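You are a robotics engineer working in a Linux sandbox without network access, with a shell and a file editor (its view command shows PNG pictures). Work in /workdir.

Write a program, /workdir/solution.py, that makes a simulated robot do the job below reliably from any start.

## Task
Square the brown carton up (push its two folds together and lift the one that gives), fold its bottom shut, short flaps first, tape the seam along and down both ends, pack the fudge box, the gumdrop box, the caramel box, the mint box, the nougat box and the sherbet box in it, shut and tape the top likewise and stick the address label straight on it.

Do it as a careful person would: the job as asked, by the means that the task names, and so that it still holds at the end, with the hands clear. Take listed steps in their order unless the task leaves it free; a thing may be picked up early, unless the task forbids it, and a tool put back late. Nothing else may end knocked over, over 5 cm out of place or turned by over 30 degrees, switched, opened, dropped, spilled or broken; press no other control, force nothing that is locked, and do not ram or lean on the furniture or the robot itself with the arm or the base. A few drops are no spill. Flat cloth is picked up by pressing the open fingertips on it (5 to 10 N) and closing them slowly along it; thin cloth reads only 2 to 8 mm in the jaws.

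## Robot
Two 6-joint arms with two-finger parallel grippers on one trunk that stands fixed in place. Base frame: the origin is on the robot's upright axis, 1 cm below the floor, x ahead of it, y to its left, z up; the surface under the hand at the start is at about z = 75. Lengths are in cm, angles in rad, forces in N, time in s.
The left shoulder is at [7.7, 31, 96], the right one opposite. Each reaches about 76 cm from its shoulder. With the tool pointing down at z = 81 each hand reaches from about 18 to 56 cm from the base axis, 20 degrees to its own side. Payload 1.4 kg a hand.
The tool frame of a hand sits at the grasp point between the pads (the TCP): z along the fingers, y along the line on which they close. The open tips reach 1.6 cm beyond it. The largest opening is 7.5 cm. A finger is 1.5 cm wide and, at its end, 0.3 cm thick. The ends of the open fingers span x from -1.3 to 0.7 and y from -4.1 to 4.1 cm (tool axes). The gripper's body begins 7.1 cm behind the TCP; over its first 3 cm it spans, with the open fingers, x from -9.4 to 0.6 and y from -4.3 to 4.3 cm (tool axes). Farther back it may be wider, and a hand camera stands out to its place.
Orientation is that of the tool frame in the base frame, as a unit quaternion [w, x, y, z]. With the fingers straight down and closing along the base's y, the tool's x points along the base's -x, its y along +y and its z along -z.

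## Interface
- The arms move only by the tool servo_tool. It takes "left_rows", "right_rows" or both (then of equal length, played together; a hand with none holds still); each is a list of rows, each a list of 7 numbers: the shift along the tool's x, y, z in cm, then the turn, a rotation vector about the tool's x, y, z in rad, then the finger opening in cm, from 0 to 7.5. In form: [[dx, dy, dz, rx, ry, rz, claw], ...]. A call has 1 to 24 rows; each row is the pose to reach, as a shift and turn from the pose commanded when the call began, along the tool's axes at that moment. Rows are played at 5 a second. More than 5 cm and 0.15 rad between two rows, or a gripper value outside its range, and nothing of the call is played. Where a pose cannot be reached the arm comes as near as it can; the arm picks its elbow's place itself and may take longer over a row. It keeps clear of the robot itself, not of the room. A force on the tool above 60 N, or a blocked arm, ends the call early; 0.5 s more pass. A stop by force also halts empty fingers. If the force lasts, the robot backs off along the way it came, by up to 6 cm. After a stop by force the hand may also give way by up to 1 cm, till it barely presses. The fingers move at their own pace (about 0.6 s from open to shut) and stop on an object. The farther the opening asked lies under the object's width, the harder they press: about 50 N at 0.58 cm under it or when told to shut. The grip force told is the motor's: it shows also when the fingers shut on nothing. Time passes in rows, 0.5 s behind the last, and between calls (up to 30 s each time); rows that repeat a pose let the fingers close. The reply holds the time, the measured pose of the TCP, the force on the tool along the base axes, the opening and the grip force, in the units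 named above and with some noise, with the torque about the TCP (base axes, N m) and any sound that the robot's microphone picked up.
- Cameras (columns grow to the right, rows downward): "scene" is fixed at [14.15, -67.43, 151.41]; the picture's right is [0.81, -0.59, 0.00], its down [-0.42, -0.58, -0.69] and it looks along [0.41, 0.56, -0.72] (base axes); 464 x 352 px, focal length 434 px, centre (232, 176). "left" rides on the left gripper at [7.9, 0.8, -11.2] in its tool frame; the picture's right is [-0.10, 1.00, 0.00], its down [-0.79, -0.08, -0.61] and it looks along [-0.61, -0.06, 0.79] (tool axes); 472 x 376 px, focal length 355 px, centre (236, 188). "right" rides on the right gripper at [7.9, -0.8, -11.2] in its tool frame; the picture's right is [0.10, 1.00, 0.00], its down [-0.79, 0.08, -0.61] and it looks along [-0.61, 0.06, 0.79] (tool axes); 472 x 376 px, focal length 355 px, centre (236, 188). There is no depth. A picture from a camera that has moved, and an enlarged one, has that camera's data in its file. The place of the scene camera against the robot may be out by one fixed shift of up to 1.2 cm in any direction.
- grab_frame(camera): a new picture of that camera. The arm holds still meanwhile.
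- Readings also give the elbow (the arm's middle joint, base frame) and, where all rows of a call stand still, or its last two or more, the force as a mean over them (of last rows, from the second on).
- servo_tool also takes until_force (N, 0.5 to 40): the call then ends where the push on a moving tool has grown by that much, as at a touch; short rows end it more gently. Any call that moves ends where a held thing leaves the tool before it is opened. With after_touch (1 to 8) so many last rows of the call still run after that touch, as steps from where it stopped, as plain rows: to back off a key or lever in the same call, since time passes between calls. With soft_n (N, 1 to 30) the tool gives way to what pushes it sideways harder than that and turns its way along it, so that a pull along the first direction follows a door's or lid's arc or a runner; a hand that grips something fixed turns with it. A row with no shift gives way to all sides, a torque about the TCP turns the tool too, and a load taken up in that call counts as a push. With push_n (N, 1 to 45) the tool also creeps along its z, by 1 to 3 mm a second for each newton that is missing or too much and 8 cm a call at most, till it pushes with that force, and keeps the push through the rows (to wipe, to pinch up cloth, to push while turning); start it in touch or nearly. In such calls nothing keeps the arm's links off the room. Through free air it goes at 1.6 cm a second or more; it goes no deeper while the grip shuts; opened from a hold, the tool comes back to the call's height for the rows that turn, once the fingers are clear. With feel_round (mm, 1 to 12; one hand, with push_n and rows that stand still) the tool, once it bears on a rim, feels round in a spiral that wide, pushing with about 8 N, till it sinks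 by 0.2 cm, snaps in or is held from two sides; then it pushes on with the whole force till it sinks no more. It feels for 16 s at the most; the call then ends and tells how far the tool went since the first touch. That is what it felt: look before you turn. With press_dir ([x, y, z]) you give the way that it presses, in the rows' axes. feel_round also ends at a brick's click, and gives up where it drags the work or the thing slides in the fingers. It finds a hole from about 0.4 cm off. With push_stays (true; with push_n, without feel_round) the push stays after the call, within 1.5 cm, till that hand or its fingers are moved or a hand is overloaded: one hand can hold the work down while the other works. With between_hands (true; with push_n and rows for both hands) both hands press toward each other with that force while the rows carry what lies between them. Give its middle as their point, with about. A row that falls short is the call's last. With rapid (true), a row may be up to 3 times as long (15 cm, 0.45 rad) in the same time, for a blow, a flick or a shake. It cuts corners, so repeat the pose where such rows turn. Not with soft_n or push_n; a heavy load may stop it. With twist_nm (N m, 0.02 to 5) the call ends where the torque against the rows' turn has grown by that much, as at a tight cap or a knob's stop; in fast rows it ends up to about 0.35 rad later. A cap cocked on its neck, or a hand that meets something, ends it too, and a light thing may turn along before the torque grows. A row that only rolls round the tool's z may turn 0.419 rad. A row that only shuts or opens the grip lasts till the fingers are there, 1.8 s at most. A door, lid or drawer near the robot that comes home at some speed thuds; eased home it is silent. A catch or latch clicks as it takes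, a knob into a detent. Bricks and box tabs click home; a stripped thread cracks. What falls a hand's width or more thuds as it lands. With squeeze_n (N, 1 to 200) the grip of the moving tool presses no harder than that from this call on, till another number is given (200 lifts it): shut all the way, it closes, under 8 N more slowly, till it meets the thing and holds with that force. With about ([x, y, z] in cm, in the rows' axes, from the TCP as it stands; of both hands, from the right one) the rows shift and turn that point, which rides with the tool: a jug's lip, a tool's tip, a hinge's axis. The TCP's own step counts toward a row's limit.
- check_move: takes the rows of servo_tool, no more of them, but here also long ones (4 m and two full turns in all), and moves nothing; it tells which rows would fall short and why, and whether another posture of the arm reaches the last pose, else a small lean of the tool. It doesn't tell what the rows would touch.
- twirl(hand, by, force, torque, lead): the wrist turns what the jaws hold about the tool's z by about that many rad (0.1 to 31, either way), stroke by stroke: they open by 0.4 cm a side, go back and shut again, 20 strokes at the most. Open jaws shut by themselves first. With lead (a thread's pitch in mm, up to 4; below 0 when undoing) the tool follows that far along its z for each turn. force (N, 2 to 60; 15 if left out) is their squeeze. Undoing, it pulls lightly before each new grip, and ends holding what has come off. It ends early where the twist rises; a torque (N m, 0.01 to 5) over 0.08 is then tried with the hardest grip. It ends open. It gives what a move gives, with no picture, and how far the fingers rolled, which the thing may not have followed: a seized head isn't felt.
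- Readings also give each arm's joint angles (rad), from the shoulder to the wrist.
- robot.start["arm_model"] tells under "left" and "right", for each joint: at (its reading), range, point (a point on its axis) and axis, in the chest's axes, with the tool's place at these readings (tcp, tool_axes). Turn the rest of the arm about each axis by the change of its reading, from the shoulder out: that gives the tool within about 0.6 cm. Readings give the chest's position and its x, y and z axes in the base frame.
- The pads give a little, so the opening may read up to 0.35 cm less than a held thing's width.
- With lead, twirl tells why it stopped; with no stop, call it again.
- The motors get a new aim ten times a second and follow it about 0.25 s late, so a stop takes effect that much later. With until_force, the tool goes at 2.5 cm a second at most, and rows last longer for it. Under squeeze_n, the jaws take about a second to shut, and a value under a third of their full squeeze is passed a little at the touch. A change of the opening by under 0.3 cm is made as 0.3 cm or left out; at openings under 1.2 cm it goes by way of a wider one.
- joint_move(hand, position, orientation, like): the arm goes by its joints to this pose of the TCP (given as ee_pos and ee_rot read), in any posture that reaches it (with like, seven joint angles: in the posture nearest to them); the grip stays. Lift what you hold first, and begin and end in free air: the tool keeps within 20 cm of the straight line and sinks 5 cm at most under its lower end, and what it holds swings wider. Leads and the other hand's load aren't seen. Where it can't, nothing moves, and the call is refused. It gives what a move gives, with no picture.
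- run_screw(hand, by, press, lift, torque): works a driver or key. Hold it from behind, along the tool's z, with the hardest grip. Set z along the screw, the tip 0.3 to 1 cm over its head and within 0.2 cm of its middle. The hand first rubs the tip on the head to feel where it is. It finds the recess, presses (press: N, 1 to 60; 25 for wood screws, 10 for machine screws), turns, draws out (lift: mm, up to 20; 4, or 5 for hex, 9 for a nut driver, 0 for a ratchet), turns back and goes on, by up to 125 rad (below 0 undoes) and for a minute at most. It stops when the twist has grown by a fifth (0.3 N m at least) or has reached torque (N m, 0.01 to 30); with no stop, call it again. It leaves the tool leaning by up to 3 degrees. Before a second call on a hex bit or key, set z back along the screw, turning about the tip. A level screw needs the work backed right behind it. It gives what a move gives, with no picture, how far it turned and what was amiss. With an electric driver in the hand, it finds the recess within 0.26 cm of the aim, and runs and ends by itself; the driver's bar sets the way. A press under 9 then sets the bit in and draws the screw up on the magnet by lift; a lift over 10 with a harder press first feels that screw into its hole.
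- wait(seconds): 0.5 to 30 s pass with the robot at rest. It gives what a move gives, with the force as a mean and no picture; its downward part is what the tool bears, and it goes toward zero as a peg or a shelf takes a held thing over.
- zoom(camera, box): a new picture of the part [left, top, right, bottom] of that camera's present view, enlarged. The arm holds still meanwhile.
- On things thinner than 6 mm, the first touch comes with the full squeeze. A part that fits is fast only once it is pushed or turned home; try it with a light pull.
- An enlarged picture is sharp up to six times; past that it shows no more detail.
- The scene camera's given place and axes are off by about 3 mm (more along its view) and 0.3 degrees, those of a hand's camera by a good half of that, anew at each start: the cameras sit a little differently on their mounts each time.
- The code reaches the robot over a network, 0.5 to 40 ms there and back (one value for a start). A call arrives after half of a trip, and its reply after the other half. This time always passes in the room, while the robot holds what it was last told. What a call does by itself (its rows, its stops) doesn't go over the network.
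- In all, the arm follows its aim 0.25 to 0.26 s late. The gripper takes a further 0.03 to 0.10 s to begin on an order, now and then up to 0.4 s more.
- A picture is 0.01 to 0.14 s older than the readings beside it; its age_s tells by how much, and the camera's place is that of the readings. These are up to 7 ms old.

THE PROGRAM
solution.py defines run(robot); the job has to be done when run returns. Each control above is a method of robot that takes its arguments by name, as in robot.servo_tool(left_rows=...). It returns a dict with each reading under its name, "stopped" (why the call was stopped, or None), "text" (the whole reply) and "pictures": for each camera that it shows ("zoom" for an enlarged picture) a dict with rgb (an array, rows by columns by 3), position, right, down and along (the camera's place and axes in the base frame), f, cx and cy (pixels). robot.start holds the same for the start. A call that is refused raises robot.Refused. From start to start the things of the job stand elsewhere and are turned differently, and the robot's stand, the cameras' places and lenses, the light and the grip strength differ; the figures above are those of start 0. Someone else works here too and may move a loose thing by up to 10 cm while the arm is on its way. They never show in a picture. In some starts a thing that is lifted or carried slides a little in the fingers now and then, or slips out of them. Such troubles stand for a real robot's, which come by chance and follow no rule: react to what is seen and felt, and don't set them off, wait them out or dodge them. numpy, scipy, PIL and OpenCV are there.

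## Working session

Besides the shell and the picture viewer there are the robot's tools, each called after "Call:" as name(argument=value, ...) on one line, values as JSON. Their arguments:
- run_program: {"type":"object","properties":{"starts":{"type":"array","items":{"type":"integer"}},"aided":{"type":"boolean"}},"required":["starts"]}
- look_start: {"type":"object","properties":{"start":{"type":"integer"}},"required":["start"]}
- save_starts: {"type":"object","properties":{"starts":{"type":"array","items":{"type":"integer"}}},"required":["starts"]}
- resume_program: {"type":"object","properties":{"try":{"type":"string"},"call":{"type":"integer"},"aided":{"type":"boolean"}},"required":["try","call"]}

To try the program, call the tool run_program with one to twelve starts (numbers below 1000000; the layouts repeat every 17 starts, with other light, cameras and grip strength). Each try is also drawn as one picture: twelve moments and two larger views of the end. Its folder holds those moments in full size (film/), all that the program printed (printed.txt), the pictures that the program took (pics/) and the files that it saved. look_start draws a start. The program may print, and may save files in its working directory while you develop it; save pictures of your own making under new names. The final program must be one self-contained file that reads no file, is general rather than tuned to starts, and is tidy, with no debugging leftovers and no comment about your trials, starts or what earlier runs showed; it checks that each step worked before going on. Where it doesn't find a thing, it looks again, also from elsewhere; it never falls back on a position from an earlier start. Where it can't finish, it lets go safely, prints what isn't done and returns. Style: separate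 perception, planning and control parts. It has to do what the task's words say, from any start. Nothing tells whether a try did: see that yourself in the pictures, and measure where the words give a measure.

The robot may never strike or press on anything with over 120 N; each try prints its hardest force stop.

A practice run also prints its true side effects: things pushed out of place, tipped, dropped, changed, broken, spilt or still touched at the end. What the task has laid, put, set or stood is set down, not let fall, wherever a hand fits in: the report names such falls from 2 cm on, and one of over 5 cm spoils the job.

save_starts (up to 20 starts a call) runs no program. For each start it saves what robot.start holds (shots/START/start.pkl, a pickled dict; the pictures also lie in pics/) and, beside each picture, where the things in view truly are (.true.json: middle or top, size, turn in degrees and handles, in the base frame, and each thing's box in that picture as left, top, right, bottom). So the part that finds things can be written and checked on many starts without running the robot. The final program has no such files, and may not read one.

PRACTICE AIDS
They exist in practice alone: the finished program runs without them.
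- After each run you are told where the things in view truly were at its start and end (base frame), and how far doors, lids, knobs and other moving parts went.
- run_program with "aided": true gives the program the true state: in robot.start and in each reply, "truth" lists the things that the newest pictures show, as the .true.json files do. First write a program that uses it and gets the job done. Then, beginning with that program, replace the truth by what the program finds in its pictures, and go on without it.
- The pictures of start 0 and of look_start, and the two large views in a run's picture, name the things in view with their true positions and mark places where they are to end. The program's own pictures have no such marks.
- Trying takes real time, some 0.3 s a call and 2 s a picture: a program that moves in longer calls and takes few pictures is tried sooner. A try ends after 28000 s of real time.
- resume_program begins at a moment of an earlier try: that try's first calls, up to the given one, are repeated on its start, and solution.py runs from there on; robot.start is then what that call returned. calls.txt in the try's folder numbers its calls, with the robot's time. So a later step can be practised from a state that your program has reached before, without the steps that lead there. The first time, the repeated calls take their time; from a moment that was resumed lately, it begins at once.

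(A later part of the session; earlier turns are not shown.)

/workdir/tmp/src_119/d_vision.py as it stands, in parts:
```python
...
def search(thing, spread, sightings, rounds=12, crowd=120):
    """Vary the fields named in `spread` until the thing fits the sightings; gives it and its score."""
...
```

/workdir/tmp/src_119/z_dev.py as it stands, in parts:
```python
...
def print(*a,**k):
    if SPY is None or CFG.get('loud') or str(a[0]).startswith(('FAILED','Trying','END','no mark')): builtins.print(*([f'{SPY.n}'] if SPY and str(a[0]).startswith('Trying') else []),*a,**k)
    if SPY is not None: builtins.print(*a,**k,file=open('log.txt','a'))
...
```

```bash
cd /workdir; grep -n "^GENTLE" src/*.py; ./show take_box; grep -v "let_go\|draw_back\|sync" runs/119_start171/log.txt | sed -n '/^#10/,$p' | cut -c1-190 | head -32
```

```text
src/b_arm.py:17:GENTLE = 3          # a squeeze that carries a box of sweets and leaves no dent
# j_job.py
    def take_box(self, name, hand, pick):
        hands, box = self.hands, self.place.boxes[name]
        self.hover_alone(hand, shift(z=6) @ pick, OPEN)
        if not self.eyes.still_there(self.eyes.view(hand), box, lambda view: like_box(view, name, box.place)):
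            raise Trouble(f'the {name} box has been moved')
        if hands.lower(hand, pick, [4.8, 4.1, 3.6, 0]) > 1.3:
            raise Trouble(f'a finger has come down on the {name} box')
        if not hands.grip_gently(hand, box.width_in(pick), np.median(box.size)):
            raise Trouble(f'the fingers do not meet the {name} box')
        hands.move(**{hand: shift(z=6) @ pick}, step=1.2)
        if not -1 < hands.opening(hand) - box.size[1] < 1.4:
            hands.move(**{hand: pick}, step=1.2)
            raise Trouble(f'the {name} box is not well in the hand')
#10 spread the top @803 1s
   808 fudge (42.3,34.9,-48) [8.2 5.3 3.5] (array([ 0.1,  0.3, -0.1]), -1, [5.4, 8.3, 3.5])
   812 . lower:4 | l tip -16.8 22.8 5.5 lag 0.3 0.2 0.2 F 1 -1 1 g7.5/0
   813 . lower:4 | l tip -16.6 22.9 4.9 lag 0.2 0.3 0.2 F -2 -2 1 g7.5/0
   814 . lower:4 | l tip -16.6 23.1 4.4 lag 0.3 0.3 0.3 F -1 -1 0 g7.5/0
   815 . lower:4 | l tip -16.5 23.1 1.2 lag 0.2 0.1 -0.0 F -1 0 2 g7.5/0
   832 gripped [(5.49, 4.1), (7.5, 0.0)]
   [833] stopped in row 4 (left hand): the held thing left the tool; the commanded pose is now the measured one
   833 . take_box:9 | l tip -17.4 22.1 3.6 lag 0.0 0.0 0.0 F 1 -0 -5 g5.2/13
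Trying again: a move was cut short (stopped in row 4 (left hand): the held thing left the tool; the commanded pose is now the measured one)
   844 fudge (40.5,34.5,-41) [8.2 5.3 3.5] (array([ 0.1,  0.2, -0.1]), 1, [5.4, 8.3, 3.5])
   849 . lower:4 | l tip -18.2 21.8 5.4 lag 0.1 0.1 0.2 F -1 -1 2 g7.4/0
   850 . lower:4 | l tip -18.0 21.8 4.9 lag 0.1 0.0 0.2 F 0 1 2 g7.4/0
   851 . lower:4 | l tip -18.1 21.8 4.4 lag 0.2 0.0 0.2 F -1 -1 2 g7.4/0
   852 . lower:4 | l tip -18.0 21.7 0.9 lag 0.2 0.1 0.1 F -0 0 0 g7.4/0
   867 gripped [(5.3, 3.8), (7.5, 0.1)]
   [868] stopped in row 5 (left hand): the held thing left the tool; the commanded pose is now the measured one
   868 . take_box:9 | l tip -18.1 21.9 6.9 lag 0.0 0.0 0.0 F -1 -1 -1 g4.1/0
Trying again: a move was cut short (stopped in row 5 (left hand): the held thing left the tool; the commanded pose is now the measured one)
   880 fudge (38.9,33.8,-38) [8.1 5.3 3.5] (array([ 0.1,  0.2, -0.1]), 0, [5.4, 8.3, 3.5])
   885 . lower:4 | l tip -19.0 20.4 5.5 lag -0.1 0.1 0.1 F 0 -0 2 g7.5/0
   886 . lower:4 | l tip -19.1 20.4 4.9 lag 0.0 0.2 0.2 F 1 1 2 g7.5/0
   887 . lower:4 | l tip -19.1 20.5 4.4 lag 0.0 0.2 0.1 F 1 -0 -1 g7.5/0
   888 . lower:4 | l tip -19.1 20.4 0.8 lag 0.1 0.3 0.1 F -1 -1 2 g7.5/0
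   903 gripped [(5.3, 4.2), (7.5, 0.0)]
   904 . take_box:9 | l tip -20.0 19.8 5.9 lag 0.9 0.6 0.9 F 0 -1 -5 g5.3/4
   [905] heard: thud
   [905] stopped in row 7 (left hand): the held thing left the tool; the commanded pose is now the measured one
Trying again: a move was cut short (stopped in row 7 (left hand): the held thing left the tool; the commanded pose is now the measured one)
   919 fudge (44.3,28.1,-27) [8.3 5.4 3.5] (array([ 0.2,  0.3, -0. ]), 0, [5.4, 8.3, 3.5])
   922 . lower:4 | l tip -11.6 18.2 5.5 lag 0.1 0.2 0.1 F 0 -0 2 g7.5/0
   923 . lower:4 | l tip -11.8 18.3 4.7 lag 0.3 0.3 0.4 F -0 -1 1 g7.5/0
```

```bash
cd /workdir && grep -v "let_go\|draw_back\|sync" runs/119_start188/log.txt | grep -n -A12 "nougat" | cut -c1-170 | head -90
```

```text
18:   133 nougat (66.5,-1.9,-100) [8.1 4.5 2.9] (array([ 0.4,  0. , -0.1]), -1, [4.6, 8.3, 2.9])
19-   138 . drag_box:5 | l tip -12.2 19.0 2.9 lag -0.9 -1.9 -3.3 F 0 1 5 g0.0/42
20-   139 . drag_box:7 | l tip -27.3 17.8 3.0 lag -1.4 -2.1 -3.1 F 3 5 1 g0.0/42
21-   140 . drag_box:8 | l tip -27.0 18.0 7.0 lag -0.1 -0.1 -0.1 F 0 -1 -1 g0.0/43
22:   149 nougat (66.3,12.8,-99) [8.2 4.6 2.9] (array([ 0.3,  0.1, -0.1]), 0, [4.6, 8.3, 2.9])
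23-   152 . drag_box:5 | l tip -26.9 17.6 2.9 lag -0.6 -2.0 -2.6 F -0 -0 5 g0.0/45
24-   153 . drag_box:7 | l tip -26.3 11.6 2.8 lag -0.6 -2.9 -2.9 F 1 3 2 g0.0/45
25-   154 . drag_box:8 | l tip -26.3 11.8 6.7 lag -0.0 0.0 0.1 F 1 1 -2 g0.0/45
26:   163 nougat (60.3,12.9,-100) [8.3 4.6 2.9] (array([ 0.3,  0.3, -0.1]), -1, [4.6, 8.3, 2.9])
27-   166 . lower:4 | l tip -25.7 11.8 5.8 lag 0.0 0.0 0.4 F -0 2 2 g7.5/0
28-   167 . lower:4 | l tip -25.8 11.5 5.1 lag 0.1 0.3 0.7 F -0 -2 1 g7.5/0
29-   168 . lower:4 | l tip -25.6 12.0 5.5 lag 0.1 0.1 0.2 F -1 -5 0 g7.5/0
30-   169 . lower:4 | l tip -25.6 11.9 1.4 lag 0.0 0.0 0.1 F -0 -0 1 g7.5/0
31-   190 gripped [(4.75, 3.3), (7.48, 0.1)]
32-   [191] stopped in row 3 (left hand): the held thing left the tool; the commanded pose is now the measured one
33-   191 . take_box:9 | l tip -25.6 11.6 4.1 lag 0.0 0.0 0.0 F -0 1 -3 g4.5/10
34-Trying again: a move was cut short (stopped in row 3 (left hand): the held thing left the tool; the commanded pose is now the measured one)
35-   [192] stopped in row 1 (left hand): the held thing left the tool; the commanded pose is now the measured one
36:   204 nougat (60.4,12.6,-92) [7.9 4.4 2.8] (array([ 0.1,  0.1, -0.1]), -1, [4.6, 8.3, 2.9])
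37-   209 . lower:4 | l tip -25.5 12.1 6.1 lag 0.1 -0.1 0.1 F -0 1 1 g7.4/0
38-   210 . lower:4 | l tip -25.6 12.0 5.1 lag 0.2 0.0 0.4 F 0 -3 0 g7.4/0
39-   211 . lower:4 | l tip -25.6 12.0 4.7 lag 0.3 0.1 0.6 F -1 -4 -0 g7.4/0
40-   212 . lower:4 | l tip -25.3 12.1 1.8 lag 0.2 0.1 0.2 F -1 -3 2 g7.4/0
41-   [237] heard: crack
42-   237 gripped [(3.89, 15.3), (7.48, 0.2)]
43-   238 . take_box:9 | l tip -25.4 11.8 6.9 lag -0.1 0.3 0.5 F 0 2 -1 g3.8/8
44-   240 . lower:4 | l tip -53.8 0.8 4.5 lag -0.2 0.4 0.4 F 1 -0 2 g3.8/7
45-   241 . lower:4 | l tip -54.0 1.2 1.5 lag -0.1 0.4 0.2 F 1 -2 2 g3.8/6
46-   243 . move_box:10 | l tip -54.1 1.4 6.5 lag 0.1 -0.2 -0.1 F 1 -0 -1 g7.5/0
47-   251 sherbet (75.2,9.9,20) [7.7 5.1 3.2] (array([ 0.2,  0.1, -0. ]), -1, [5.0, 7.5, 3.1])
48-   254 . drag_box:5 | l tip -24.7 26.6 3.1 lag -0.6 -2.4 -4.4 F -1 -5 6 g0.0/42
--
261:   848 nougat (51.6,41.0,20) [7.7 4.3 2.7] (array([ 0.5,  0.2, -0.2]), 0, [4.6, 8.3, 2.9])
262-   851 . lower:4 | l tip -10.5 33.5 5.7 lag 0.1 0.1 -0.1 F 0 0 2 g7.5/0
263-   852 . lower:4 | l tip -10.6 33.3 4.3 lag 0.4 0.3 0.5 F -1 0 1 g7.5/0
264-   853 . lower:4 | l tip -9.9 33.9 4.8 lag -0.0 -0.1 0.0 F -1 -0 2 g7.5/0
265-   854 . lower:4 | l tip -10.4 33.3 0.7 lag 0.0 0.1 0.1 F -1 1 2 g7.5/0
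266-   877 gripped [(3.87, 4.1), (7.5, 0.1)]
267-   878 . take_box:9 | l tip -10.5 33.4 6.6 lag 0.1 0.1 0.2 F -1 -0 -2 g3.9/4
268-   880 . pack_box:14 | l tip 7.8 3.2 6.5 lag 0.4 -0.0 0.5 F 0 -1 1 g3.9/4
269-   881 . pack_box:17 | l tip 8.3 3.3 5.1 lag 0.2 -0.1 0.3 F 0 0 2 g3.9/3
270-   883 . pack_box:20 | l tip 5.3 1.8 22.5 lag -0.0 -0.2 -0.0 F -0 -0 -2 g4.9/0
271-  887 see(44.4,7.2,-30) c89 N3 L-13 | T(44.4,6.8,-31) t0 c88 lt-16
272-   887 in: f[ 7.4  4.2 -2.8]-3/0 g[-1.5 -2.9 -3.2]1/3 c[ 7.7 -3.2 -2.9]0/0 m[-1.7  3.4 -3.5]2/4 n[7.1 3.6 0.5]0/0
273-#15 pack the nouga @887 2s
```

```bash
cd /workdir && cat > tmp/gs.py <<'EOF'
import glob,re,collections,numpy as np
E=[]
for r in sorted(glob.glob('runs/1[01][0-9]_*/log.txt')):
    if int(r[5:8])<108: continue
    L=open(r).read().split('\n'); name=None
    for i,l in enumerate(L):
        m=re.match(r'\s+\d+ (fudge|gumdrop|caramel|mint|nougat|sherbet) \(.*?\) \[.*?\] ?(.*)',l)
        if m:
            name=m[1]; w=re.findall(r'\[([\d., ]+)\]\)$',l); w=sorted(map(float,w[0].split(',')))[1] if w else np.nan
        m=re.match(r'\s+(\d+) gripped (.*)',l)
        if m:
            g=eval(m[2]); gap,f=min(g); n=int(m[1]); out='ok'; fs=[]
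            for k in L[i+1:i+12]:
                if re.search(r'gripped|see\(|\) \[',k): break
                x=re.findall(r'g([\d.]+)/(\d+)',k)
                if x: fs.append(x[0][0]+'/'+x[0][1])
                x=re.match(r'\s+\[(\d+)\] stopped in row (\d+).*left the tool',k)
                if x and out=='ok': out=f'slip+{int(x[1])-n}r{x[2]}'
                if 'DEV DROP' in k and out=='ok': out='dev'
            E.append((r[5:17],n,name,w,gap,f,out,fs))
print(len(E),np.histogram([e[5] for e in E],[0,2,3,3.5,4,4.5,5,6,7,9,12,60]))
for k in 'fudge gumdrop caramel mint nougat sherbet'.split():
    e=[x for x in E if x[2]==k]; print(k,len(e),collections.Counter(x[6][:6] for x in e))
for lo,hi in ((0,3.5),(3.5,4),(4,4.5),(4.5,5.2),(5.2,60)):
    e=[x for x in E if lo<=x[5]<hi]; print(lo,hi,len(e),collections.Counter(x[6][:6] for x in e))
for lo,hi in ((-9,-0.15),(-0.15,-0.05),(-0.05,0.03),(0.03,0.1),(0.1,9)):
    e=[x for x in E if lo<=x[4]-x[3]<hi]; print('skew',lo,hi,len(e),collections.Counter(x[6][:6] for x in e),'hi',sum(max([int(y.split('/')[1]) for y in x[7][:3]]+[x[5]])>8 for x in e))
for x in E:
    if x[6] not in('ok','dev') and int(x[0][:3])>=113: print(*x[:7],*x[7][:2])
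EOF
python tmp/gs.py
```

```text
969 (array([ 49,  20, 103, 219, 252, 197, 101,   8,   5,   0,  15]), array([ 0. ,  2. ,  3. ,  3.5,  4. ,  4.5,  5. ,  6. ,  7. ,  9. , 12. ,
       60. ]))
fudge 171 Counter({'ok': 151, 'slip+1': 12, 'slip+2': 8})
gumdrop 141 Counter({'ok': 130, 'slip+1': 5, 'slip+2': 5, 'dev': 1})
caramel 152 Counter({'ok': 141, 'slip+1': 8, 'slip+2': 2, 'dev': 1})
mint 155 Counter({'ok': 150, 'slip+1': 3, 'slip+2': 2})
nougat 203 Counter({'ok': 175, 'slip+1': 22, 'slip+2': 6})
sherbet 147 Counter({'ok': 134, 'slip+1': 10, 'slip+2': 2, 'slip+4': 1})
0 3.5 172 Counter({'ok': 148, 'slip+1': 19, 'slip+2': 4, 'dev': 1})
3.5 4 219 Counter({'ok': 194, 'slip+1': 20, 'slip+2': 5})
4 4.5 252 Counter({'ok': 227, 'slip+1': 14, 'slip+2': 11})
4.5 5.2 251 Counter({'ok': 239, 'slip+1': 5, 'slip+2': 5, 'slip+4': 1, 'dev': 1})
5.2 60 75 Counter({'ok': 73, 'slip+1': 2})
skew -9 -0.15 114 Counter({'ok': 105, 'slip+1': 7, 'slip+2': 2}) hi 14
skew -0.15 -0.05 275 Counter({'ok': 259, 'slip+1': 10, 'slip+2': 6}) hi 6
skew -0.05 0.03 435 Counter({'ok': 411, 'slip+1': 13, 'slip+2': 9, 'dev': 2}) hi 9
skew 0.03 0.1 77 Counter({'ok': 64, 'slip+1': 9, 'slip+2': 4}) hi 5
skew 0.1 9 65 Counter({'ok': 41, 'slip+1': 19, 'slip+2': 4, 'slip+4': 1}) hi 6
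113_start120 190 nougat 4.6 4.8 4.0 slip+1r5 1.4/0 0.0/13
113_start120 343 sherbet 5.0 4.91 4.6 slip+2r8 4.9/5 0.0/46
113_start120 915 gumdrop 5.2 5.19 3.1 slip+2r5 5.2/3 0.0/4
113_start120 993 gumdrop 5.2 5.03 4.5 slip+1r5 3.8/0 2.8/0
113_start130 346 caramel 4.8 4.71 4.3 slip+1r6 1.4/0 0.0/6
113_start133 257 nougat 4.1 4.32 3.7 slip+1r3 4.0/6 4.0/5
113_start140 114 fudge 5.4 5.35 3.9 slip+2r6 5.3/4 0.0/13
113_start142 166 fudge 4.8 4.74 4.4 slip+1r5 2.9/0 1.7/0
113_start142 1003 mint 4.2 4.14 4.2 slip+1r5 1.1/0 0.0/6
113_start146 316 nougat 4.6 5.04 3.0 slip+1r5 2.3/0 0.6/0
115_start133 288 nougat 4.1 3.08 3.5 slip+1r3 2.7/3 2.7/2
115_start133 353 nougat 4.1 3.02 4.2 slip+1r3 2.6/1 0.5/0
115_start140 114 fudge 5.4 5.35 4.3 slip+2r2 5.4/0 0.0/42
115_start151 677 gumdrop 5.2 5.16 3.5 slip+1r5 4.4/0 3.2/0
115_start151 713 gumdrop 5.2 5.16 3.3 slip+2r1 4.8/0 0.0/10
116_start161 117 gumdrop 5.4 5.38 5.0 slip+2r5 5.4/5 0.0/17
116_start162 683 fudge 5.5 5.54 3.3 slip+1r3 5.3/16 5.3/7
116_start165 314 caramel 5.0 5.14 3.4 slip+1r4 5.0/6 5.0/6
116_start166 278 sherbet 4.6 4.8 4.5 slip+4r3 4.8/3 4.8/4
116_start166 853 nougat 4.2 4.42 2.7 slip+1r4 1.6/0 0.0/0
116_start166 886 nougat 4.2 4.37 2.8 slip+1r4 4.2/7 4.2/7
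117_start170 294 nougat 4.5 4.37 3.9 slip+1r18 3.4/0 2.5/0
117_start171 243 nougat 4.6 4.96 2.8 slip+1r3 4.4/3 4.5/7
117_start171 290 nougat 4.6 4.53 3.9 slip+1r5 3.0/0 2.1/0
117_start176 118 gumdrop 4.6 4.6 4.4 slip+1r5 1.5/0 0.1/0
117_start177 263 nougat 4.6 4.75 3.7 slip+2r18 4.8/4 0.0/39
117_start177 1090 sherbet 5.0 4.98 3.2 slip+1r5 4.3/0 3.1/0
117_start178 405 nougat 4.8 4.74 4.2 slip+1r5 1.8/0 7.5/0
117_start178 907 gumdrop 5.4 5.37 3.7 slip+1r5 4.2/0 3.1/0
117_start179 191 caramel 5.2 5.25 4.4 slip+2r1 4.9/0 0.0/27
117_start180 279 nougat 4.6 4.83 3.9 slip+1r5 2.9/0 0.1/0
117_start180 318 nougat 4.6 4.67 3.5 slip+2r1 4.6/0 0.0/0
117_start180 1001 sherbet 5.0 5.21 4.2 slip+1r5 2.3/0 1.1/0
117_start180 1039 sherbet 5.0 5.02 4.4 slip+2r1 5.0/0 0.0/24
117_start181 196 nougat 4.2 4.12 4.5 slip+2r2 4.0/0 0.0/18
117_start181 870 caramel 4.8 4.75 3.8 slip+1r5 3.1/0 2.2/0
118_start142 117 gumdrop 4.6 4.59 3.9 slip+2r9 4.6/5 0.0/42
118_start142 250 nougat 4.1 4.02 3.7 slip+1r5 2.8/0 1.9/0
118_start142 362 mint 4.2 4.32 4.2 slip+2r12 4.3/5 0.0/0
118_start171 268 nougat 4.6 4.93 3.1 slip+1r3 4.5/2 4.5/7
118_start171 316 nougat 4.6 4.68 3.4 slip+1r4 4.4/7 4.4/7
118_start171 443 sherbet 5.0 5.67 4.5 slip+1r3 3.7/0 1.9/0
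118_start171 500 sherbet 5.0 5.08 3.4 slip+1r3 4.9/7 4.9/7
118_start173 811 nougat 4.3 4.36 4.3 slip+2r6 4.4/4 0.0/0
118_start179 396 mint 4.7 4.69 4.6 slip+1r5 1.9/0 0.4/0
118_start179 1136 sherbet 5.0 5.0 3.6 slip+1r5 2.8/0 1.3/0
118_start182 339 caramel 5.0 5.26 3.9 slip+1r5 5.0/6 5.0/6
118_start182 381 caramel 5.0 5.18 4.6 slip+1r5 2.6/0 1.4/0
119_start142 292 mint 4.2 4.38 4.2 slip+2r13 4.4/4 0.0/0
119_start142 896 sherbet 4.4 4.59 3.3 slip+1r5 3.3/0 2.3/0
119_start142 932 sherbet 4.4 4.41 3.7 slip+1r5 3.2/0 2.2/0
119_start142 968 sherbet 4.4 4.41 3.4 slip+1r5 2.5/0 1.4/0
119_start171 347 sherbet 5.0 0.0 45.2 slip+1r3 4.9/7 4.9/7
119_start171 832 fudge 5.4 5.49 4.1 slip+1r4 5.2/13 5.2/7
119_start171 867 fudge 5.4 5.3 3.8 slip+1r5 4.1/0 3.2/0
119_start171 903 fudge 5.4 5.3 4.2 slip+2r7 5.3/4 0.0/46
119_start171 944 fudge 5.4 5.3 4.0 slip+2r4 5.3/4 0.0/26
119_start171 987 fudge 5.4 5.49 3.7 slip+1r4 4.2/0 3.1/0
119_start171 1025 fudge 5.4 5.33 3.8 slip+1r5 2.8/0 1.6/0
119_start171 1059 fudge 5.4 5.36 3.7 slip+1r5 4.3/0 3.4/0
119_start171 1099 fudge 5.4 5.42 4.1 slip+1r4 5.2/7 5.2/6
119_start173 567 fudge 5.1 5.05 4.1 slip+2r10 5.0/4 0.0/38
119_start188 190 nougat 4.6 4.75 3.3 slip+1r3 4.5/10 1.4/0
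119_start191 365 caramel 5.2 5.25 2.8 slip+1r5 4.2/0 3.0/0
119_start193 674 fudge 4.8 4.79 4.5 slip+2r1 4.5/0 0.0/5
119_start194 305 nougat 4.6 4.68 4.3 slip+2r8 4.7/4 0.0/36
119_start195 1001 caramel 5.4 5.57 3.0 slip+1r5 3.9/0 2.9/0
```

```bash
cd /workdir && ls -d runs/10[5-7]_*; ls -t tmp/*.py | head -0; grep -l "0.21" tmp/*.py exp/* 2>/dev/null | head; head -c 2500 $(ls -d runs/107_* | head -1)/printed.txt; echo; grep -h "gripped" runs/11[0-9]_*/log.txt | python3 -c "
import sys,numpy as np
F=[]
for l in sys.stdin:
    g=eval(l.split('gripped')[1]); g=[x for x in g if 1.5<x[0]<7.2]; 
    if g: F.append(max(g,key=lambda x:x[1]))
F=np.array(F); print(len(F),np.histogram(F[:,1],[0,2,2.5,3,3.5,4,4.5,5,5.5,6,7,9,12,60])); print(F[F[:,1]>6.2].tolist())"
```

```text
runs/105_start1
runs/105_start104
runs/105_start12
runs/105_start3
runs/105_start6
runs/106_start6
runs/107_start104
runs/107_start12
runs/107_start3
tmp/sol_prev.py

871 (array([  0,   0,  20,  98, 215, 250, 179,  90,   9,   6,   3,   0,   1]), array([ 0. ,  2. ,  2.5,  3. ,  3.5,  4. ,  4.5,  5. ,  5.5,  6. ,  7. ,
        9. , 12. , 60. ]))
[[4.41, 8.0], [4.8, 7.0], [5.07, 6.3], [4.67, 6.6], [3.89, 15.3], [5.03, 7.0]]
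```

```bash
cd /workdir && ls runs/107_start104 | head; head -c 3000 runs/107_start104/log.txt; echo; echo; head -c 2500 runs/106_start6/log.txt
```

```text
calls.txt
dbg0098.png
dbg0145.png
dbg0219.png
dbg0259.png
dbg0314.png
dbg0382.png
dbg0427.png
dbg0472.png
dbg0521.png
#0 look over the  @64 19s
   75 fudge (20.2,23.7,-28) [7.6 4.9 3.2] (array([-0. ,  0.3, -0.1]), 1, [5.0, 7.7, 3.3])
   78 . _exp:22 | l tip -32.7 -20.4 4.5 lag 0.1 0.1 -0.0 F 0 0 2 g7.5/0
   79 . _exp:23 | l tip -32.5 -20.4 0.7 lag 0.1 0.1 -0.1 F -1 1 1 g7.5/0
   128 fudge (21.0,23.4,-27) [7.6 4.9 3.2] (array([-0.1,  0.2, -0.1]), 1, [5.0, 7.7, 3.3])
   131 . _exp:22 | l tip -32.6 -20.4 4.6 lag 0.0 0.1 -0.0 F -1 0 2 g7.5/0
   132 . _exp:23 | l tip -32.6 -20.5 0.7 lag 0.0 0.3 -0.0 F 0 -0 0 g7.5/0
   [144] stopped in row 7 (left hand): the held thing left the tool; the commanded pose is now the measured one
   192 sync left [-0.1  0.   0.2]
   198 fudge (18.6,26.5,-23) [7.5 4.9 3.2] (array([ 0.1,  0.2, -0.1]), 1, [5.0, 7.7, 3.3])
X fudge 5.0 S2 6 - 7=1.1:0.14/0.0;1.2:-0.10/3.1,1.1:0.10/0.1;1.2:-0.12/4.4+0.7:-0.12/4.4>-0.12/4.6[z1.3,t20] 3=1.6:0.18/0.2;1.2:-0.06/2.6,1.6:0.14/0.1;1.3:-0.10/4.1+0.7:-0.10/3.2>-0.10/2.9 2=1.6:0.21/0.1;1.2:-0.06/2.2,1.6:0.14/0.1;1.2:-0.10/3.6+0.8:-0.10/3.9>-0.10/3.0 4=1.6:0.34/0.0;1.2:0.08/2.2,1.6:0.28/0.0;1.2:0.04/3.3+0.8:0.04/2.9>-1.32/0.0S[z-0.4,t0] 8=1.7:-0.34/0.4;0.7:-0.66/0.2,1.1:-0.45/0.2;0.7:-0.74/0.2+5.5:-1.05/5.3>-5.00/20.6 8=1.6:-0.38/0.1;1.2:-0.68/0.5,1.1:-0.48/0.2;1.2:-0.78/0.0+5.5:-3.78/1.2>-4.98/0.0
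   203 gumdrop (37.3,18.7,68) [7.5 4.8 2.7] (array([ 0. ,  0. , -0.1]), 0, [4.8, 7.6, 2.7])
   206 . _exp:22 | l tip -32.9 -3.6 4.6 lag -0.2 -0.2 0.0 F 2 2 0 g7.5/0
   207 . _exp:23 | l tip -33.3 -4.2 0.8 lag 0.0 0.1 -0.0 F -0 1 1 g7.5/0
   243 gumdrop (36.9,18.8,68) [7.5 4.8 2.7] (array([ 0. ,  0.1, -0. ]), 0, [4.8, 7.6, 2.7])
   246 . _exp:22 | l tip -33.1 -4.3 4.5 lag -0.0 0.0 0.1 F 0 0 0 g7.5/0
   247 . _exp:23 | l tip -33.2 -4.4 0.8 lag 0.0 0.2 0.1 F 0 0 1 g7.5/0
   283 gumdrop (37.0,18.6,68) [7.6 4.9 2.7] (array([ 0.2, -0. , -0. ]), 0, [4.8, 7.6, 2.7])
   287 . _exp:22 | l tip -32.8 -4.0 4.6 lag -0.2 -0.2 0.0 F -2 -2 2 g7.5/0
   288 . _exp:23 | l tip -33.1 -4.2 2.3 lag 0.1 -0.2 -1.4 F 2 0 6 g7.5/0
   364 gumdrop (29.7,21.1,71) [7.5 4.8 2.7] (array([ 0.1,  0. , -0.1]), 0, [4.8, 7.6, 2.7])
   367 . _exp:22 | l tip -33.3 -11.8 4.6 lag -0.2 -0.1 0.0 F -1 -1 2 g7.5/0
   368 . _exp:23 | l tip -33.6 -11.9 0.8 lag -0.1 0.0 0.0 F -0 -1 3 g7.5/0
X gumdrop 4.8 H 12 - 4=1.6:0.35/0.0;1.2:0.06/0.4,1.1:0.24/0.1;0.7:0.00/3.4>0.00/3.6[z3.2,t1] 1=1.1:0.38/0.0;1.2:0.08/0.0,0.9:0.23/0.1;1.2:-0.01/4.2>-0.01/3.4 2=0.9:0.28/0.0;1.2:0.01/2.5,1.1:0.22/0.1;0.7:-0.02/4.5>-0.02/3.6 4=0.9:0.28/0.0;0.7:0.01/2.3,1.4:0.22/0.1;1.3:-0.02/3.5>-0.02/4.9[z3.5,t1] 2=1.1:0.28/0.0;0.7:0.01/1.8,1.1:0.22/0.0;0.7:-0.02/3.9>-0.02/3.9 1=1.1:0.28/0.0;1.3:0.01/2.6,1.1:0.22/0.0;1.2:-0.02/3.4>-0.02/3.8 11=1.3:-0.26/0.0;1.2:-0.58/0.0,1.6:-0.38/0.0;0.8:-0.68/0.0>-0.68/0.1[z-0.4,t0] 8=1.1:-0.34/0.1;1.2:-0.64/0.1,1.1:-0.44/0.1;1.2:-0.74/0.0>-0.74/0.0 8=0.9:-0.35/0.0;1.2:-0.65/0.0,1.3:-0.46/0.0;1.2:-0.74/0.1>-0.74/0.0 5=1.4:0.26/0.1;1.2:0.00/2.2,1.6:0.20/0.1;1.2:-0.02/4.7>-0.02/4.3[z3.5,t1] 2=1.3:0.28/0.0;1.2:0.02/2.5,1.7:0.22/0.0;1.2:-0.01/4.0>-0.01/4.5 2=1.

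   66 fudge (27.3,17.9,-23) [7.3 4.8 3.1] None
   69 . lower:4 | l tip -22.9 -25.0 5.5 lag 0.0 -0.2 -0.1 F 0 -1 1 g7.5/0
   70 . lower:4 | l tip -22.9 -25.5 4.7 lag -0.0 0.0 -0.1 F -1 -0 1 g7.5/0
   71 . lower:4 | l tip -22.9 -25.3 4.3 lag -0.0 0.0 -0.1 F -0 -2 0 g7.5/0
   72 . lower:4 | l tip -22.9 -24.9 0.9 lag -0.1 -0.3 -0.1 F -0 -1 1 g7.5/0
   73 . _exp:22 | l tip -23.1 -25.2 5.7 lag 0.2 -0.0 -0.1 F 0 1 -1 g7.5/0
#1 exp @73 2s
```

```bash
cd /workdir && grep -n "^def \|^class " src/g_plans.py | cut -c1-150 | sed -n 1,70p; ./show width_in box_grasps BoxHandler
```

```text
5:def from_above(tools, height):
13:def rate_gun_grasps(arm, room, gun, *goals):
26:def plan_gun_grasp(arm, room, gun, *goals):
32:def slipped(grasp, slide, droop):
38:def gun_load(grasp):
42:def gun_on_seam(carton, along, up, dip):
51:def rate_work_spots(arms, place, upright):
70:def plan_closing_spot(arms, place, upright):
76:def plan_packing_spot(arms, place):
83:def plan_gun_rest(arm, place, spot):
98:def plan_squaring_spot(place, spot):
113:def plan_rolling_spot(place, spot):
124:def fold_touch(carton, hand, pitch, corner=0., up=0., out=0.):
133:def fold_clasp(carton, hand, pitch, up=0., out=0.):
143:def fold_straddle(carton, pitch, corner, up, gap, out=0.):
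155:def plan_fold_pitch(arm, poses, room, gap, liked=15):
162:def flap_pinch(carton, name, along, slant, flip, depth, angle=None):
170:def plan_pinch(arm, name, states, room, middling=0.004):
193:def folding(carton, name, angle):
198:def standing_up(lying, goal, bend):
213:def wall_touches(hand, carton, goal, along, room):
224:def plan_slide(arm, hand, carton, goal, room, squeeze):
233:def plan_shove(arm, carton, goal, room):
242:def plan_prop(arm, carton, room):
250:def plan_turn(arm, hand, carton, goal, room, squeeze):
256:def plan_roll(arm, hand, carton, goal, room, squeeze):
273:def box_grasps(box, along, pitch, flip, roll=0, skew=0):
280:def box_load(box, in_tool):
286:def rate_picks(arm, box, room, neat):
301:def rate_hands(arms, box, place, room):
307:def plan_transfer(arm, box, goals, merits, room, goal_room, release, neat):
316:def busy_ground(*areas):
321:def free_spots(arm, box, place, busy, room):
341:def handover_spots(box, carton):
349:def awkwardness(box, shoulder):
356:def plan_nudge(arms, thing, place, lengths, merit):
377:def plan_box_nudge(arms, box, place):
383:def plan_gun_nudge(arms, place, rest):
395:def sliding_ways(arms, box, place):
407:def plan_drag(arms, box, place):
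422:def plan_tow(arms, box, place):
441:def plan_flap_push(arm, hand, name, states, rooms, across=0.):
449:def plan_flap_press(arm, hand, carton, name, room):
462:def plan_far_hold(arm, carton, room):
473:def plan_last_dip(arm, carton, grasp, room):
480:def plan_late_hold(arm, carton, room):
488:def plan_seam_hold(arm, carton, room):
496:def packing_place(carton, box):
515:def plan_entry(arm, carton, put, drop, room, gap):
530:def label_pinch(face, tilt, slant, flip):
536:def peeling(label, pinch, heights):
542:def righted(arm, pinch, label, goal):
548:def plan_labelling(arms, place):
569:def plan_dabbing(arms, place, label, force):
# c_things.py
    def width_in(self, tool):
        """The opening at which both pads meet the box, which is wider if they are askew."""
        square = abs(tool[:3, 1] @ self.middle[:3, 1])
        return (self.size[1] + 1.5 * np.sqrt(max(0, 1 - square ** 2))) / square
# g_plans.py
def box_grasps(box, along, pitch, flip, roll=0, skew=0):
    """Tool poses in the box's frame, with the fingertips just over the table and the pads about `along` the box."""
    up = max(0.2, box.size[2] - 3.2) + 0.9 * np.abs(sin(pitch)) + 4 * np.abs(sin(roll))
    tip = shift(along, 0, up) @ rot_z(flip + skew) @ shift(-1.2 * sin(pitch)) @ rot_x(roll) @ rot_y(180 + pitch)
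    return tip @ pose(-FINGERTIP)
# j_job.py
class BoxHandler(Worker):
    """Moves the boxes of sweets."""
    BEAR = 3.5      # how hard a fingertip presses on a box: it is of thin card

    def room_round(self, box):
        """The light carton gets a wide berth, as a mere brush would shift it or bend a flap."""
        carton = self.place.carton
        return self.room(box, carton).plus(carton.blocks(), spare=0 if carton.lying else 1.8)

    def take_box(self, name, hand, pick):
        hands, box = self.hands, self.place.boxes[name]
        self.hover_alone(hand, shift(z=6) @ pick, OPEN)
        if not self.eyes.still_there(self.eyes.view(hand), box, lambda view: like_box(view, name, box.place)):
            raise Trouble(f'the {name} box has been moved')
        if hands.lower(hand, pick, [4.8, 4.1, 3.6, 0]) > 1.3:
            raise Trouble(f'a finger has come down on the {name} box')
        if not hands.grip_gently(hand, box.width_in(pick), np.median(box.size)):
            raise Trouble(f'the fingers do not meet the {name} box')
        hands.move(**{hand: shift(z=6) @ pick}, step=1.2)
        if not -1 < hands.opening(hand) - box.size[1] < 1.4:
            hands.move(**{hand: pick}, step=1.2)
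            raise Trouble(f'the {name} box is not well in the hand')

    @contextlib.contextmanager
    def carrying_box(self, name, hand, pick, load):
        """After trouble on the way the box is put back or, if it has slipped out, expected under the hand."""
        hands, box = self.hands, self.place.boxes[name]
        self.take_box(name, hand, pick)
        hands.load[hand] = load
        try:
            yield
        except Trouble:
            with contextlib.suppress(Trouble):
                if hands.holds(hand):
                    hands.travel(hand, shift(z=5) @ pick, self.room(box), step=3)
                    hands.move(**{hand: pick}, step=1.2)
            x, y, _ = place_of(hands.tool(hand))
            self.place.boxes[name] = self.eyes.lose(replace(box, x=x, y=y, table=self.place.table))
            raise
        finally:
            hands.load[hand] = None

    def move_box(self, name, hand, goals, merits):
        hands, place, box = self.hands, self.place, self.place.boxes[name]
        room = self.room_round(box)
        index, pick, put = plan_transfer(hands.arm[hand], box, goals, merits, room, room, OPEN, neat=False)
        with self.carrying_box(name, hand, pick, box_load(box, inverse(put) @ goals[index])):
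            hands.travel(hand, shift(z=5) @ put, self.room(box), step=3)
            if hands.lower(hand, put, [3.5, 0]) > 1.5:
                raise Trouble(f'something lies where the {name} box is to go')
        place.boxes[name] = box.set_at(goals[index])
        hands.grip(**{hand: OPEN})
        hands.move(**{hand: shift(z=5) @ put})

    def nudge_box(self, name):
        self.place.boxes[name] = self.nudge(*plan_box_nudge(self.hands.arm, self.place.boxes[name], self.place))

    def drag_box(self, name):
        hands, box = self.hands, self.place.boxes[name]
        hand, goal, (hover, *tools, clear) = plan_drag(hands.arm, box, self.place)
        self.hover_alone(hand, hover, 0)
        tools = pose(place_of(hover - hands.tool(hand))) @ np.array(tools)
        hands.move(**{hand: [tools[0], hands.pressing(hand, tools[0], -self.BEAR * UP)]}, step=0.8)
        self.place.boxes[name] = goal
        hands.move(**{hand: hands.pressing(hand, tools[1:], self.BEAR * (0.4 * unit(goal.place - box.place) - UP))}, step=0.8)
        hands.move(**{hand: [tools[-1], clear]}, step=1.2)

    def tow_box(self, name):
        hands, box = self.hands, self.place.boxes[name]
        hand, goal, (hover, pick, *tools, clear) = plan_tow(hands.arm, box, self.place)
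        self.hover_alone(hand, hover, OPEN)
        if hands.lower(hand, pick, [3.6, 0]) > 1.3 or not hands.grip_gently(hand, box.width_in(pick), box.size[1]):
            raise Trouble(f'the fingers do not catch the {name} box')
        hands.move(**{hand: tools}, step=0.8)
        self.place.boxes[name] = goal
        hands.grip(**{hand: OPEN})
        hands.move(**{hand: clear})

    def park_box(self, name, busy):
        box = self.place.boxes[name]
        self.move_box(name, 'left', *free_spots(self.hands.arm['left'], box, self.place, busy, self.packing_room(box)))

    def fetch_box(self, name, busy):
        """Bring a box to where the left hand reaches it well or, failing that, a stage nearer.

        The easiest way is taken; one that has been tried on this box before counts for less.
        """
        arms, place, box = self.hands.arm, self.place, self.eyes.look_at_box(name)
        ways = {'left': lambda: self.park_box(name, busy),
                'right': lambda: self.move_box(name, 'right', *handover_spots(box, place.carton)),
                'drag': lambda: self.drag_box(name),
                'tow': lambda: self.tow_box(name),
                'nudge': lambda: self.nudge_box(name)}
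        ease = {**rate_hands(arms, box, place, self.room_round(box)), 'drag': 0.03, 'tow': -0.3, 'nudge': -0.4}
        for way in sorted(ease, key=lambda way: {'drag': 0.35, 'tow': 0.15}.get(way, 0.07) * self.tried[name, way] - ease[way]):
            self.tried[name, way] += 1
            with contextlib.suppress(NoWay):
                return ways[way]()
            self.tried[name, way] -= 1
        raise NoWay(f'there is no way to get at the {name} box')

    def packing_room(self, box):
        """The room in which the box will be picked up for packing."""
        return self.room(box, self.place.carton).plus(self.packing_spot.blocks(), spare=3.5)

    def lies_well(self, name, busy):
        box = self.place.boxes[name]
        grasps, comfort = rate_picks(self.hands.arm['left'], box, self.packing_room(box), neat=False)
        steep = grasps[:, 2, 2] < -cos(50)
        clear = distance_to([box], busy).min() > 0 or norm(busy - box.place).min() > 3.7
        return clear and box.table < self.place.table + CARD and (comfort[steep] > 0.05).any()

    def gather_boxes(self):
        """Take the boxes off the ground that the carton will need, and bring them within the left hand's reach."""
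        place, goal = self.place, plan_squaring_spot(self.place, self.spot)
        ways = [place.carton.moved_to(blend(place.carton.frame, goal.frame, part)) for part in (0, 0.3, 0.6, 1)]
        busy = busy_ground(*((way, (-21, 21), (-14.5, 14.5)) for way in ways[1:]), *((way, (-25, -21), (-5, 3)) for way in ways),
                           (goal, (-25, 5), (-16, 16)), (goal, (-31, -25), (-6, 6)), (self.spot, (-21, 19), (-14, 14)),
                           (plan_rolling_spot(place, self.spot), (-14, 14), (-26, 11)), self.packing_area())
        for name in 2 * sorted(BOXES, key=lambda name: norm(place.boxes[name].place - place_of(self.hands.arm['left'].base))):
            self.until(lambda: self.lies_well(name, busy), lambda: self.fetch_box(name, busy), self.eyes.check_boxes, tries=20)

    def packing_area(self):
        return self.packing_spot, (-20, 19), (-14, 11)
```

```bash
cd /workdir && ./show rate_picks rate_hands plan_transfer Packer; for x in "118_start171 443" "118_start171 268" "113_start146 316" "119_start195 1001"; do set -- $x; grep -B5 -A2 "^ *$2 gripped" runs/$1/log.txt | cut -c1-140; done
```

```text
# g_plans.py
def rate_picks(arm, box, room, neat):
    """The grasps that can be had, as tool poses in the box's frame, and the comfort of each."""
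    along, pitch, flip = grid(np.linspace(-1, 1, 7) * (box.size[0] / 2 - 1.7), np.arange(-78, 79, 6), [0, 180])
    roll, skew = grid([0], [0, -6, 6]) if neat else grid([0, -9, 9, -18, 18], [0, -7, 7, -14, 14, -21, 21])
    grasps = box_grasps(box, along[:, None], pitch[:, None], flip[:, None], roll, skew)
    fits = ((np.abs(along)[:, None] + box.size[1] / 2 * np.abs(sin(skew)) < box.size[0] / 2 - 1.6)
            & (box.size[1] + np.abs(sin(skew)) + 1.2 < OPEN * cos(skew) * cos(roll))
            & (OPEN * np.abs(sin(roll)) + 1.1 < box.size[2]))
    comfort = np.full(fits.shape, -np.inf)
    comfort[fits] = rate_paths(arm, from_above(box.frame @ grasps[fits], 5), room.plus(grasped=box.blocks()), OPEN, 0)
    comfort -= 0.022 * np.abs(roll) + 0.001 * skew ** 2
    usable = np.flatnonzero(np.isfinite(comfort).any(1))
    return grasps[usable, comfort[usable].argmax(1)], (comfort.max(1) - 0.03 * along ** 2 - 0.001 * np.abs(pitch))[usable]
# g_plans.py
def rate_hands(arms, box, place, room):
    """How easily each hand takes the box. The right one can only pass it on, by way of the flat carton's top."""
    relay = place.carton.lying and box.table < place.table + CARD
    return {hand: rate_picks(arms[hand], box, room, False)[1].max(initial=-1) - 0.25 * (hand == 'right') for hand in HANDS[:1 + relay]}
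# g_plans.py
def plan_transfer(arm, box, goals, merits, room, goal_room, release, neat):
    """The index of the best goal frame, and the poses at which to take the box and to set it down there."""
    grasps, comfort = rate_picks(arm, box, room, neat)
    puts = goals[:, None] @ grasps
    ease = rate_paths(arm, from_above(puts.reshape(-1, 4, 4), 5), goal_room, release, 0).reshape(puts.shape[:2])
    goal, grasp = np.unravel_index(best_of(ease + merits[:, None] + comfort, 'move the box'), ease.shape)
    return goal, box.frame @ grasps[grasp], puts[goal, grasp]
# j_job.py
class Packer(Erector):
    """Puts the boxes into the carton with the left hand."""

    def plan_packing(self, box, packed):
        """The hand leans toward the middle, as the open fingers are wider than the box."""
        arm, carton = self.hands.arm['left'], self.place.carton
        release, panels = box.size[1] + 0.8, carton.blocks()[:8]
        tilt, turn, closer = grid([-6, -3, 0, 3, 6, 9, 12], [0, 180], [0, 0.35, 0.7] if packed.x < 3 else [0])
        goals = (carton.frame @ packed.frame @ shift(closer, 0, 0.3 + 0.07 * np.abs(tilt))
                 @ rot_x(7 * np.sign(packed.y)) @ rot_y(tilt) @ rot_z(turn))
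        room, entrance = (self.room(box, carton).plus(panels[::2], spare=0.2).plus(panels[1::2], spare=vec(0, spare, 0.3))
                          for spare in ((0.7, 1) if packed.x < 3 else (2, 2)))
        index, pick, put = plan_transfer(arm, box, goals, -0.006 * np.abs(tilt) - 0.15 * closer,
                                         self.room_round(box), room, release, neat=True)
        load = box_load(box, inverse(put) @ goals[index])
        return pick, load, plan_entry(arm, carton, put, max(1.8, 4.4 - packed.table), entrance, release), put

    def pack_box(self, name):
        hands, place = self.hands, self.place
        box = self.eyes.look_at_box(name)
        if place.carton.holds(box):
            return
        packed = packing_place(place.carton, box)
        try:
            pick, load, entry, put = self.plan_packing(box, packed)
        except NoWay:
            if place.carton.is_near(self.packing_spot, 6, 12):
                return self.fetch_box(name, busy_ground(self.packing_area()))
            return self.set_on_spot(self.packing_spot)
        with self.carrying_box(name, 'left', pick, load):
            hands.travel('left', entry[0], self.room(box), step=3)
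            hands.move(left=entry[1:], step=1.5)
            by_the_wall = pose(place.carton.way(0, 0.4 * np.sign(packed.y), 0.3)) @ entry[-1]
            by_the_wall, put = pose(place_of(entry[-1] - hands.tool('left')) * [1, 1, 0.5]) @ [by_the_wall, put]
            hands.move(left=[by_the_wall, by_the_wall, put], step=0.8)
        place.boxes[name] = box.set_at(place.carton.frame @ packed.frame)
        hands.grip(left=hands.opening('left') + 1)
        hands.move(left=[shift(z=2) @ put, *entry[-2::-1]], step=2)

    def pack(self, name):
        place = self.place
        self.until(lambda: place.carton.holds(place.boxes[name]) and place.boxes[name] not in self.eyes.fallen,
                   lambda: self.pack_box(name), tries=8)
        carton, box = place.carton, place.boxes.pop(name)
        box = box.set_at(inverse(carton.frame) @ box.frame)
        if norm(box.place - packing_place(carton, box).place) < 2:
            place.carton = replace(carton, contents=(*carton.contents, box))
        else:
            place.carton = replace(carton, strays=(*carton.strays, box))
        self.eyes.look_at_carton(['left'], x=1, y=1, yaw=3)
   404 . drag_box:8 | l tip -27.0 8.4 7.1 lag 0.2 0.3 0.1 F -0 2 -3 g0.0/45
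   418 sherbet (74.0,10.3,23) [7.3 4.8 3. ] (array([ 0.1,  0.1, -0.1]), 4, [5.0, 7.5, 3.1])
   423 sherbet (74.1,10.3,19) [7.5 5.  3.1] (array([ 0.2,  0.1, -0. ]), 0, [5.0, 7.5, 3.1])
   425 . lower:4 | l tip -24.1 24.3 4.4 lag 0.0 -0.1 0.2 F -0 0 2 g7.5/0
   426 . lower:4 | l tip -24.1 24.1 1.4 lag 0.1 0.1 -0.3 F -2 -5 2 g7.5/0
   443 gripped [(5.67, 4.5), (7.47, 0.0)]
   [444] stopped in row 3 (left hand): the held thing left the tool; the commanded pose is now the measured one
   444 . tow_box:6 | l tip -24.5 22.1 0.8 lag 0.0 0.0 0.0 F -2 -6 1 g3.7/0
   239 nougat (66.5,11.8,-81) [8.1 4.5 2.9] (array([ 0.2,  0.3, -0.1]), 2, [4.6, 8.3, 2.9])
   242 . lower:4 | l tip -26.1 18.5 5.8 lag -0.1 0.2 0.5 F 1 6 -2 g7.5/0
   243 . lower:4 | l tip -26.1 19.0 6.1 lag -0.1 -0.1 -0.1 F 0 -4 1 g7.5/0
   244 . lower:4 | l tip -26.2 18.5 4.6 lag -0.0 0.1 0.3 F 1 8 -1 g7.5/0
   245 . lower:4 | l tip -26.2 18.5 1.6 lag 0.0 0.3 0.1 F -1 -2 4 g7.5/0
   268 gripped [(4.93, 3.1), (7.47, 0.1)]
   [269] stopped in row 3 (left hand): the held thing left the tool; the commanded pose is now the measured one
   269 . take_box:9 | l tip -26.7 18.4 3.2 lag 0.0 0.0 0.0 F -1 -7 -0 g4.5/2
   295 nougat (72.8,2.7,-53) [8.3 4.6 2.9] (array([-0.1,  0.2,  0.1]), 2, [4.6, 8.4, 2.9])
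   300 . lower:4 | l tip -31.6 14.9 6.6 lag -0.1 0.1 -0.3 F 0 -0 -1 g7.5/0
   301 . lower:4 | l tip -31.8 15.1 5.4 lag -0.0 0.1 -0.1 F 0 -1 1 g7.5/0
   302 . lower:4 | l tip -31.7 15.1 5.1 lag -0.1 0.1 0.1 F 0 -5 -1 g7.5/0
   303 . lower:4 | l tip -31.9 15.5 2.1 lag 0.1 -0.3 -0.5 F -0 -6 3 g7.5/0
   316 gripped [(5.04, 3.0), (7.47, 0.1)]
   [317] stopped in row 5 (left hand): the held thing left the tool; the commanded pose is now the measured one
   317 . take_box:11 | l tip -31.9 15.3 8.5 lag 0.0 0.0 0.0 F 0 4 -1 g2.3/0
   980 caramel (58.7,34.9,-152) [8.1 5.4 3.5] (array([ 0. ,  0.3, -0.1]), 1, [5.4, 8.1, 3.5])
   983 . lower:4 | l tip -3.8 33.5 5.7 lag -0.1 0.3 -0.0 F -3 -2 1 g7.5/0
   984 . lower:4 | l tip -4.1 33.9 4.8 lag -0.0 0.3 0.1 F 2 0 1 g7.5/0
   985 . lower:4 | l tip -4.1 33.9 4.4 lag 0.1 0.3 0.2 F -0 -0 0 g7.5/0
   986 . lower:4 | l tip -3.9 34.0 1.0 lag 0.0 0.2 0.1 F 0 -0 2 g7.5/0
   1001 gripped [(5.57, 3.0), (7.51, 0.0)]
   [1002] stopped in row 5 (left hand): the held thing left the tool; the commanded pose is now the measured one
   1002 . take_box:9 | l tip -4.0 33.7 7.0 lag 0.0 0.0 0.0 F -2 -2 -1 g3.9/0
```

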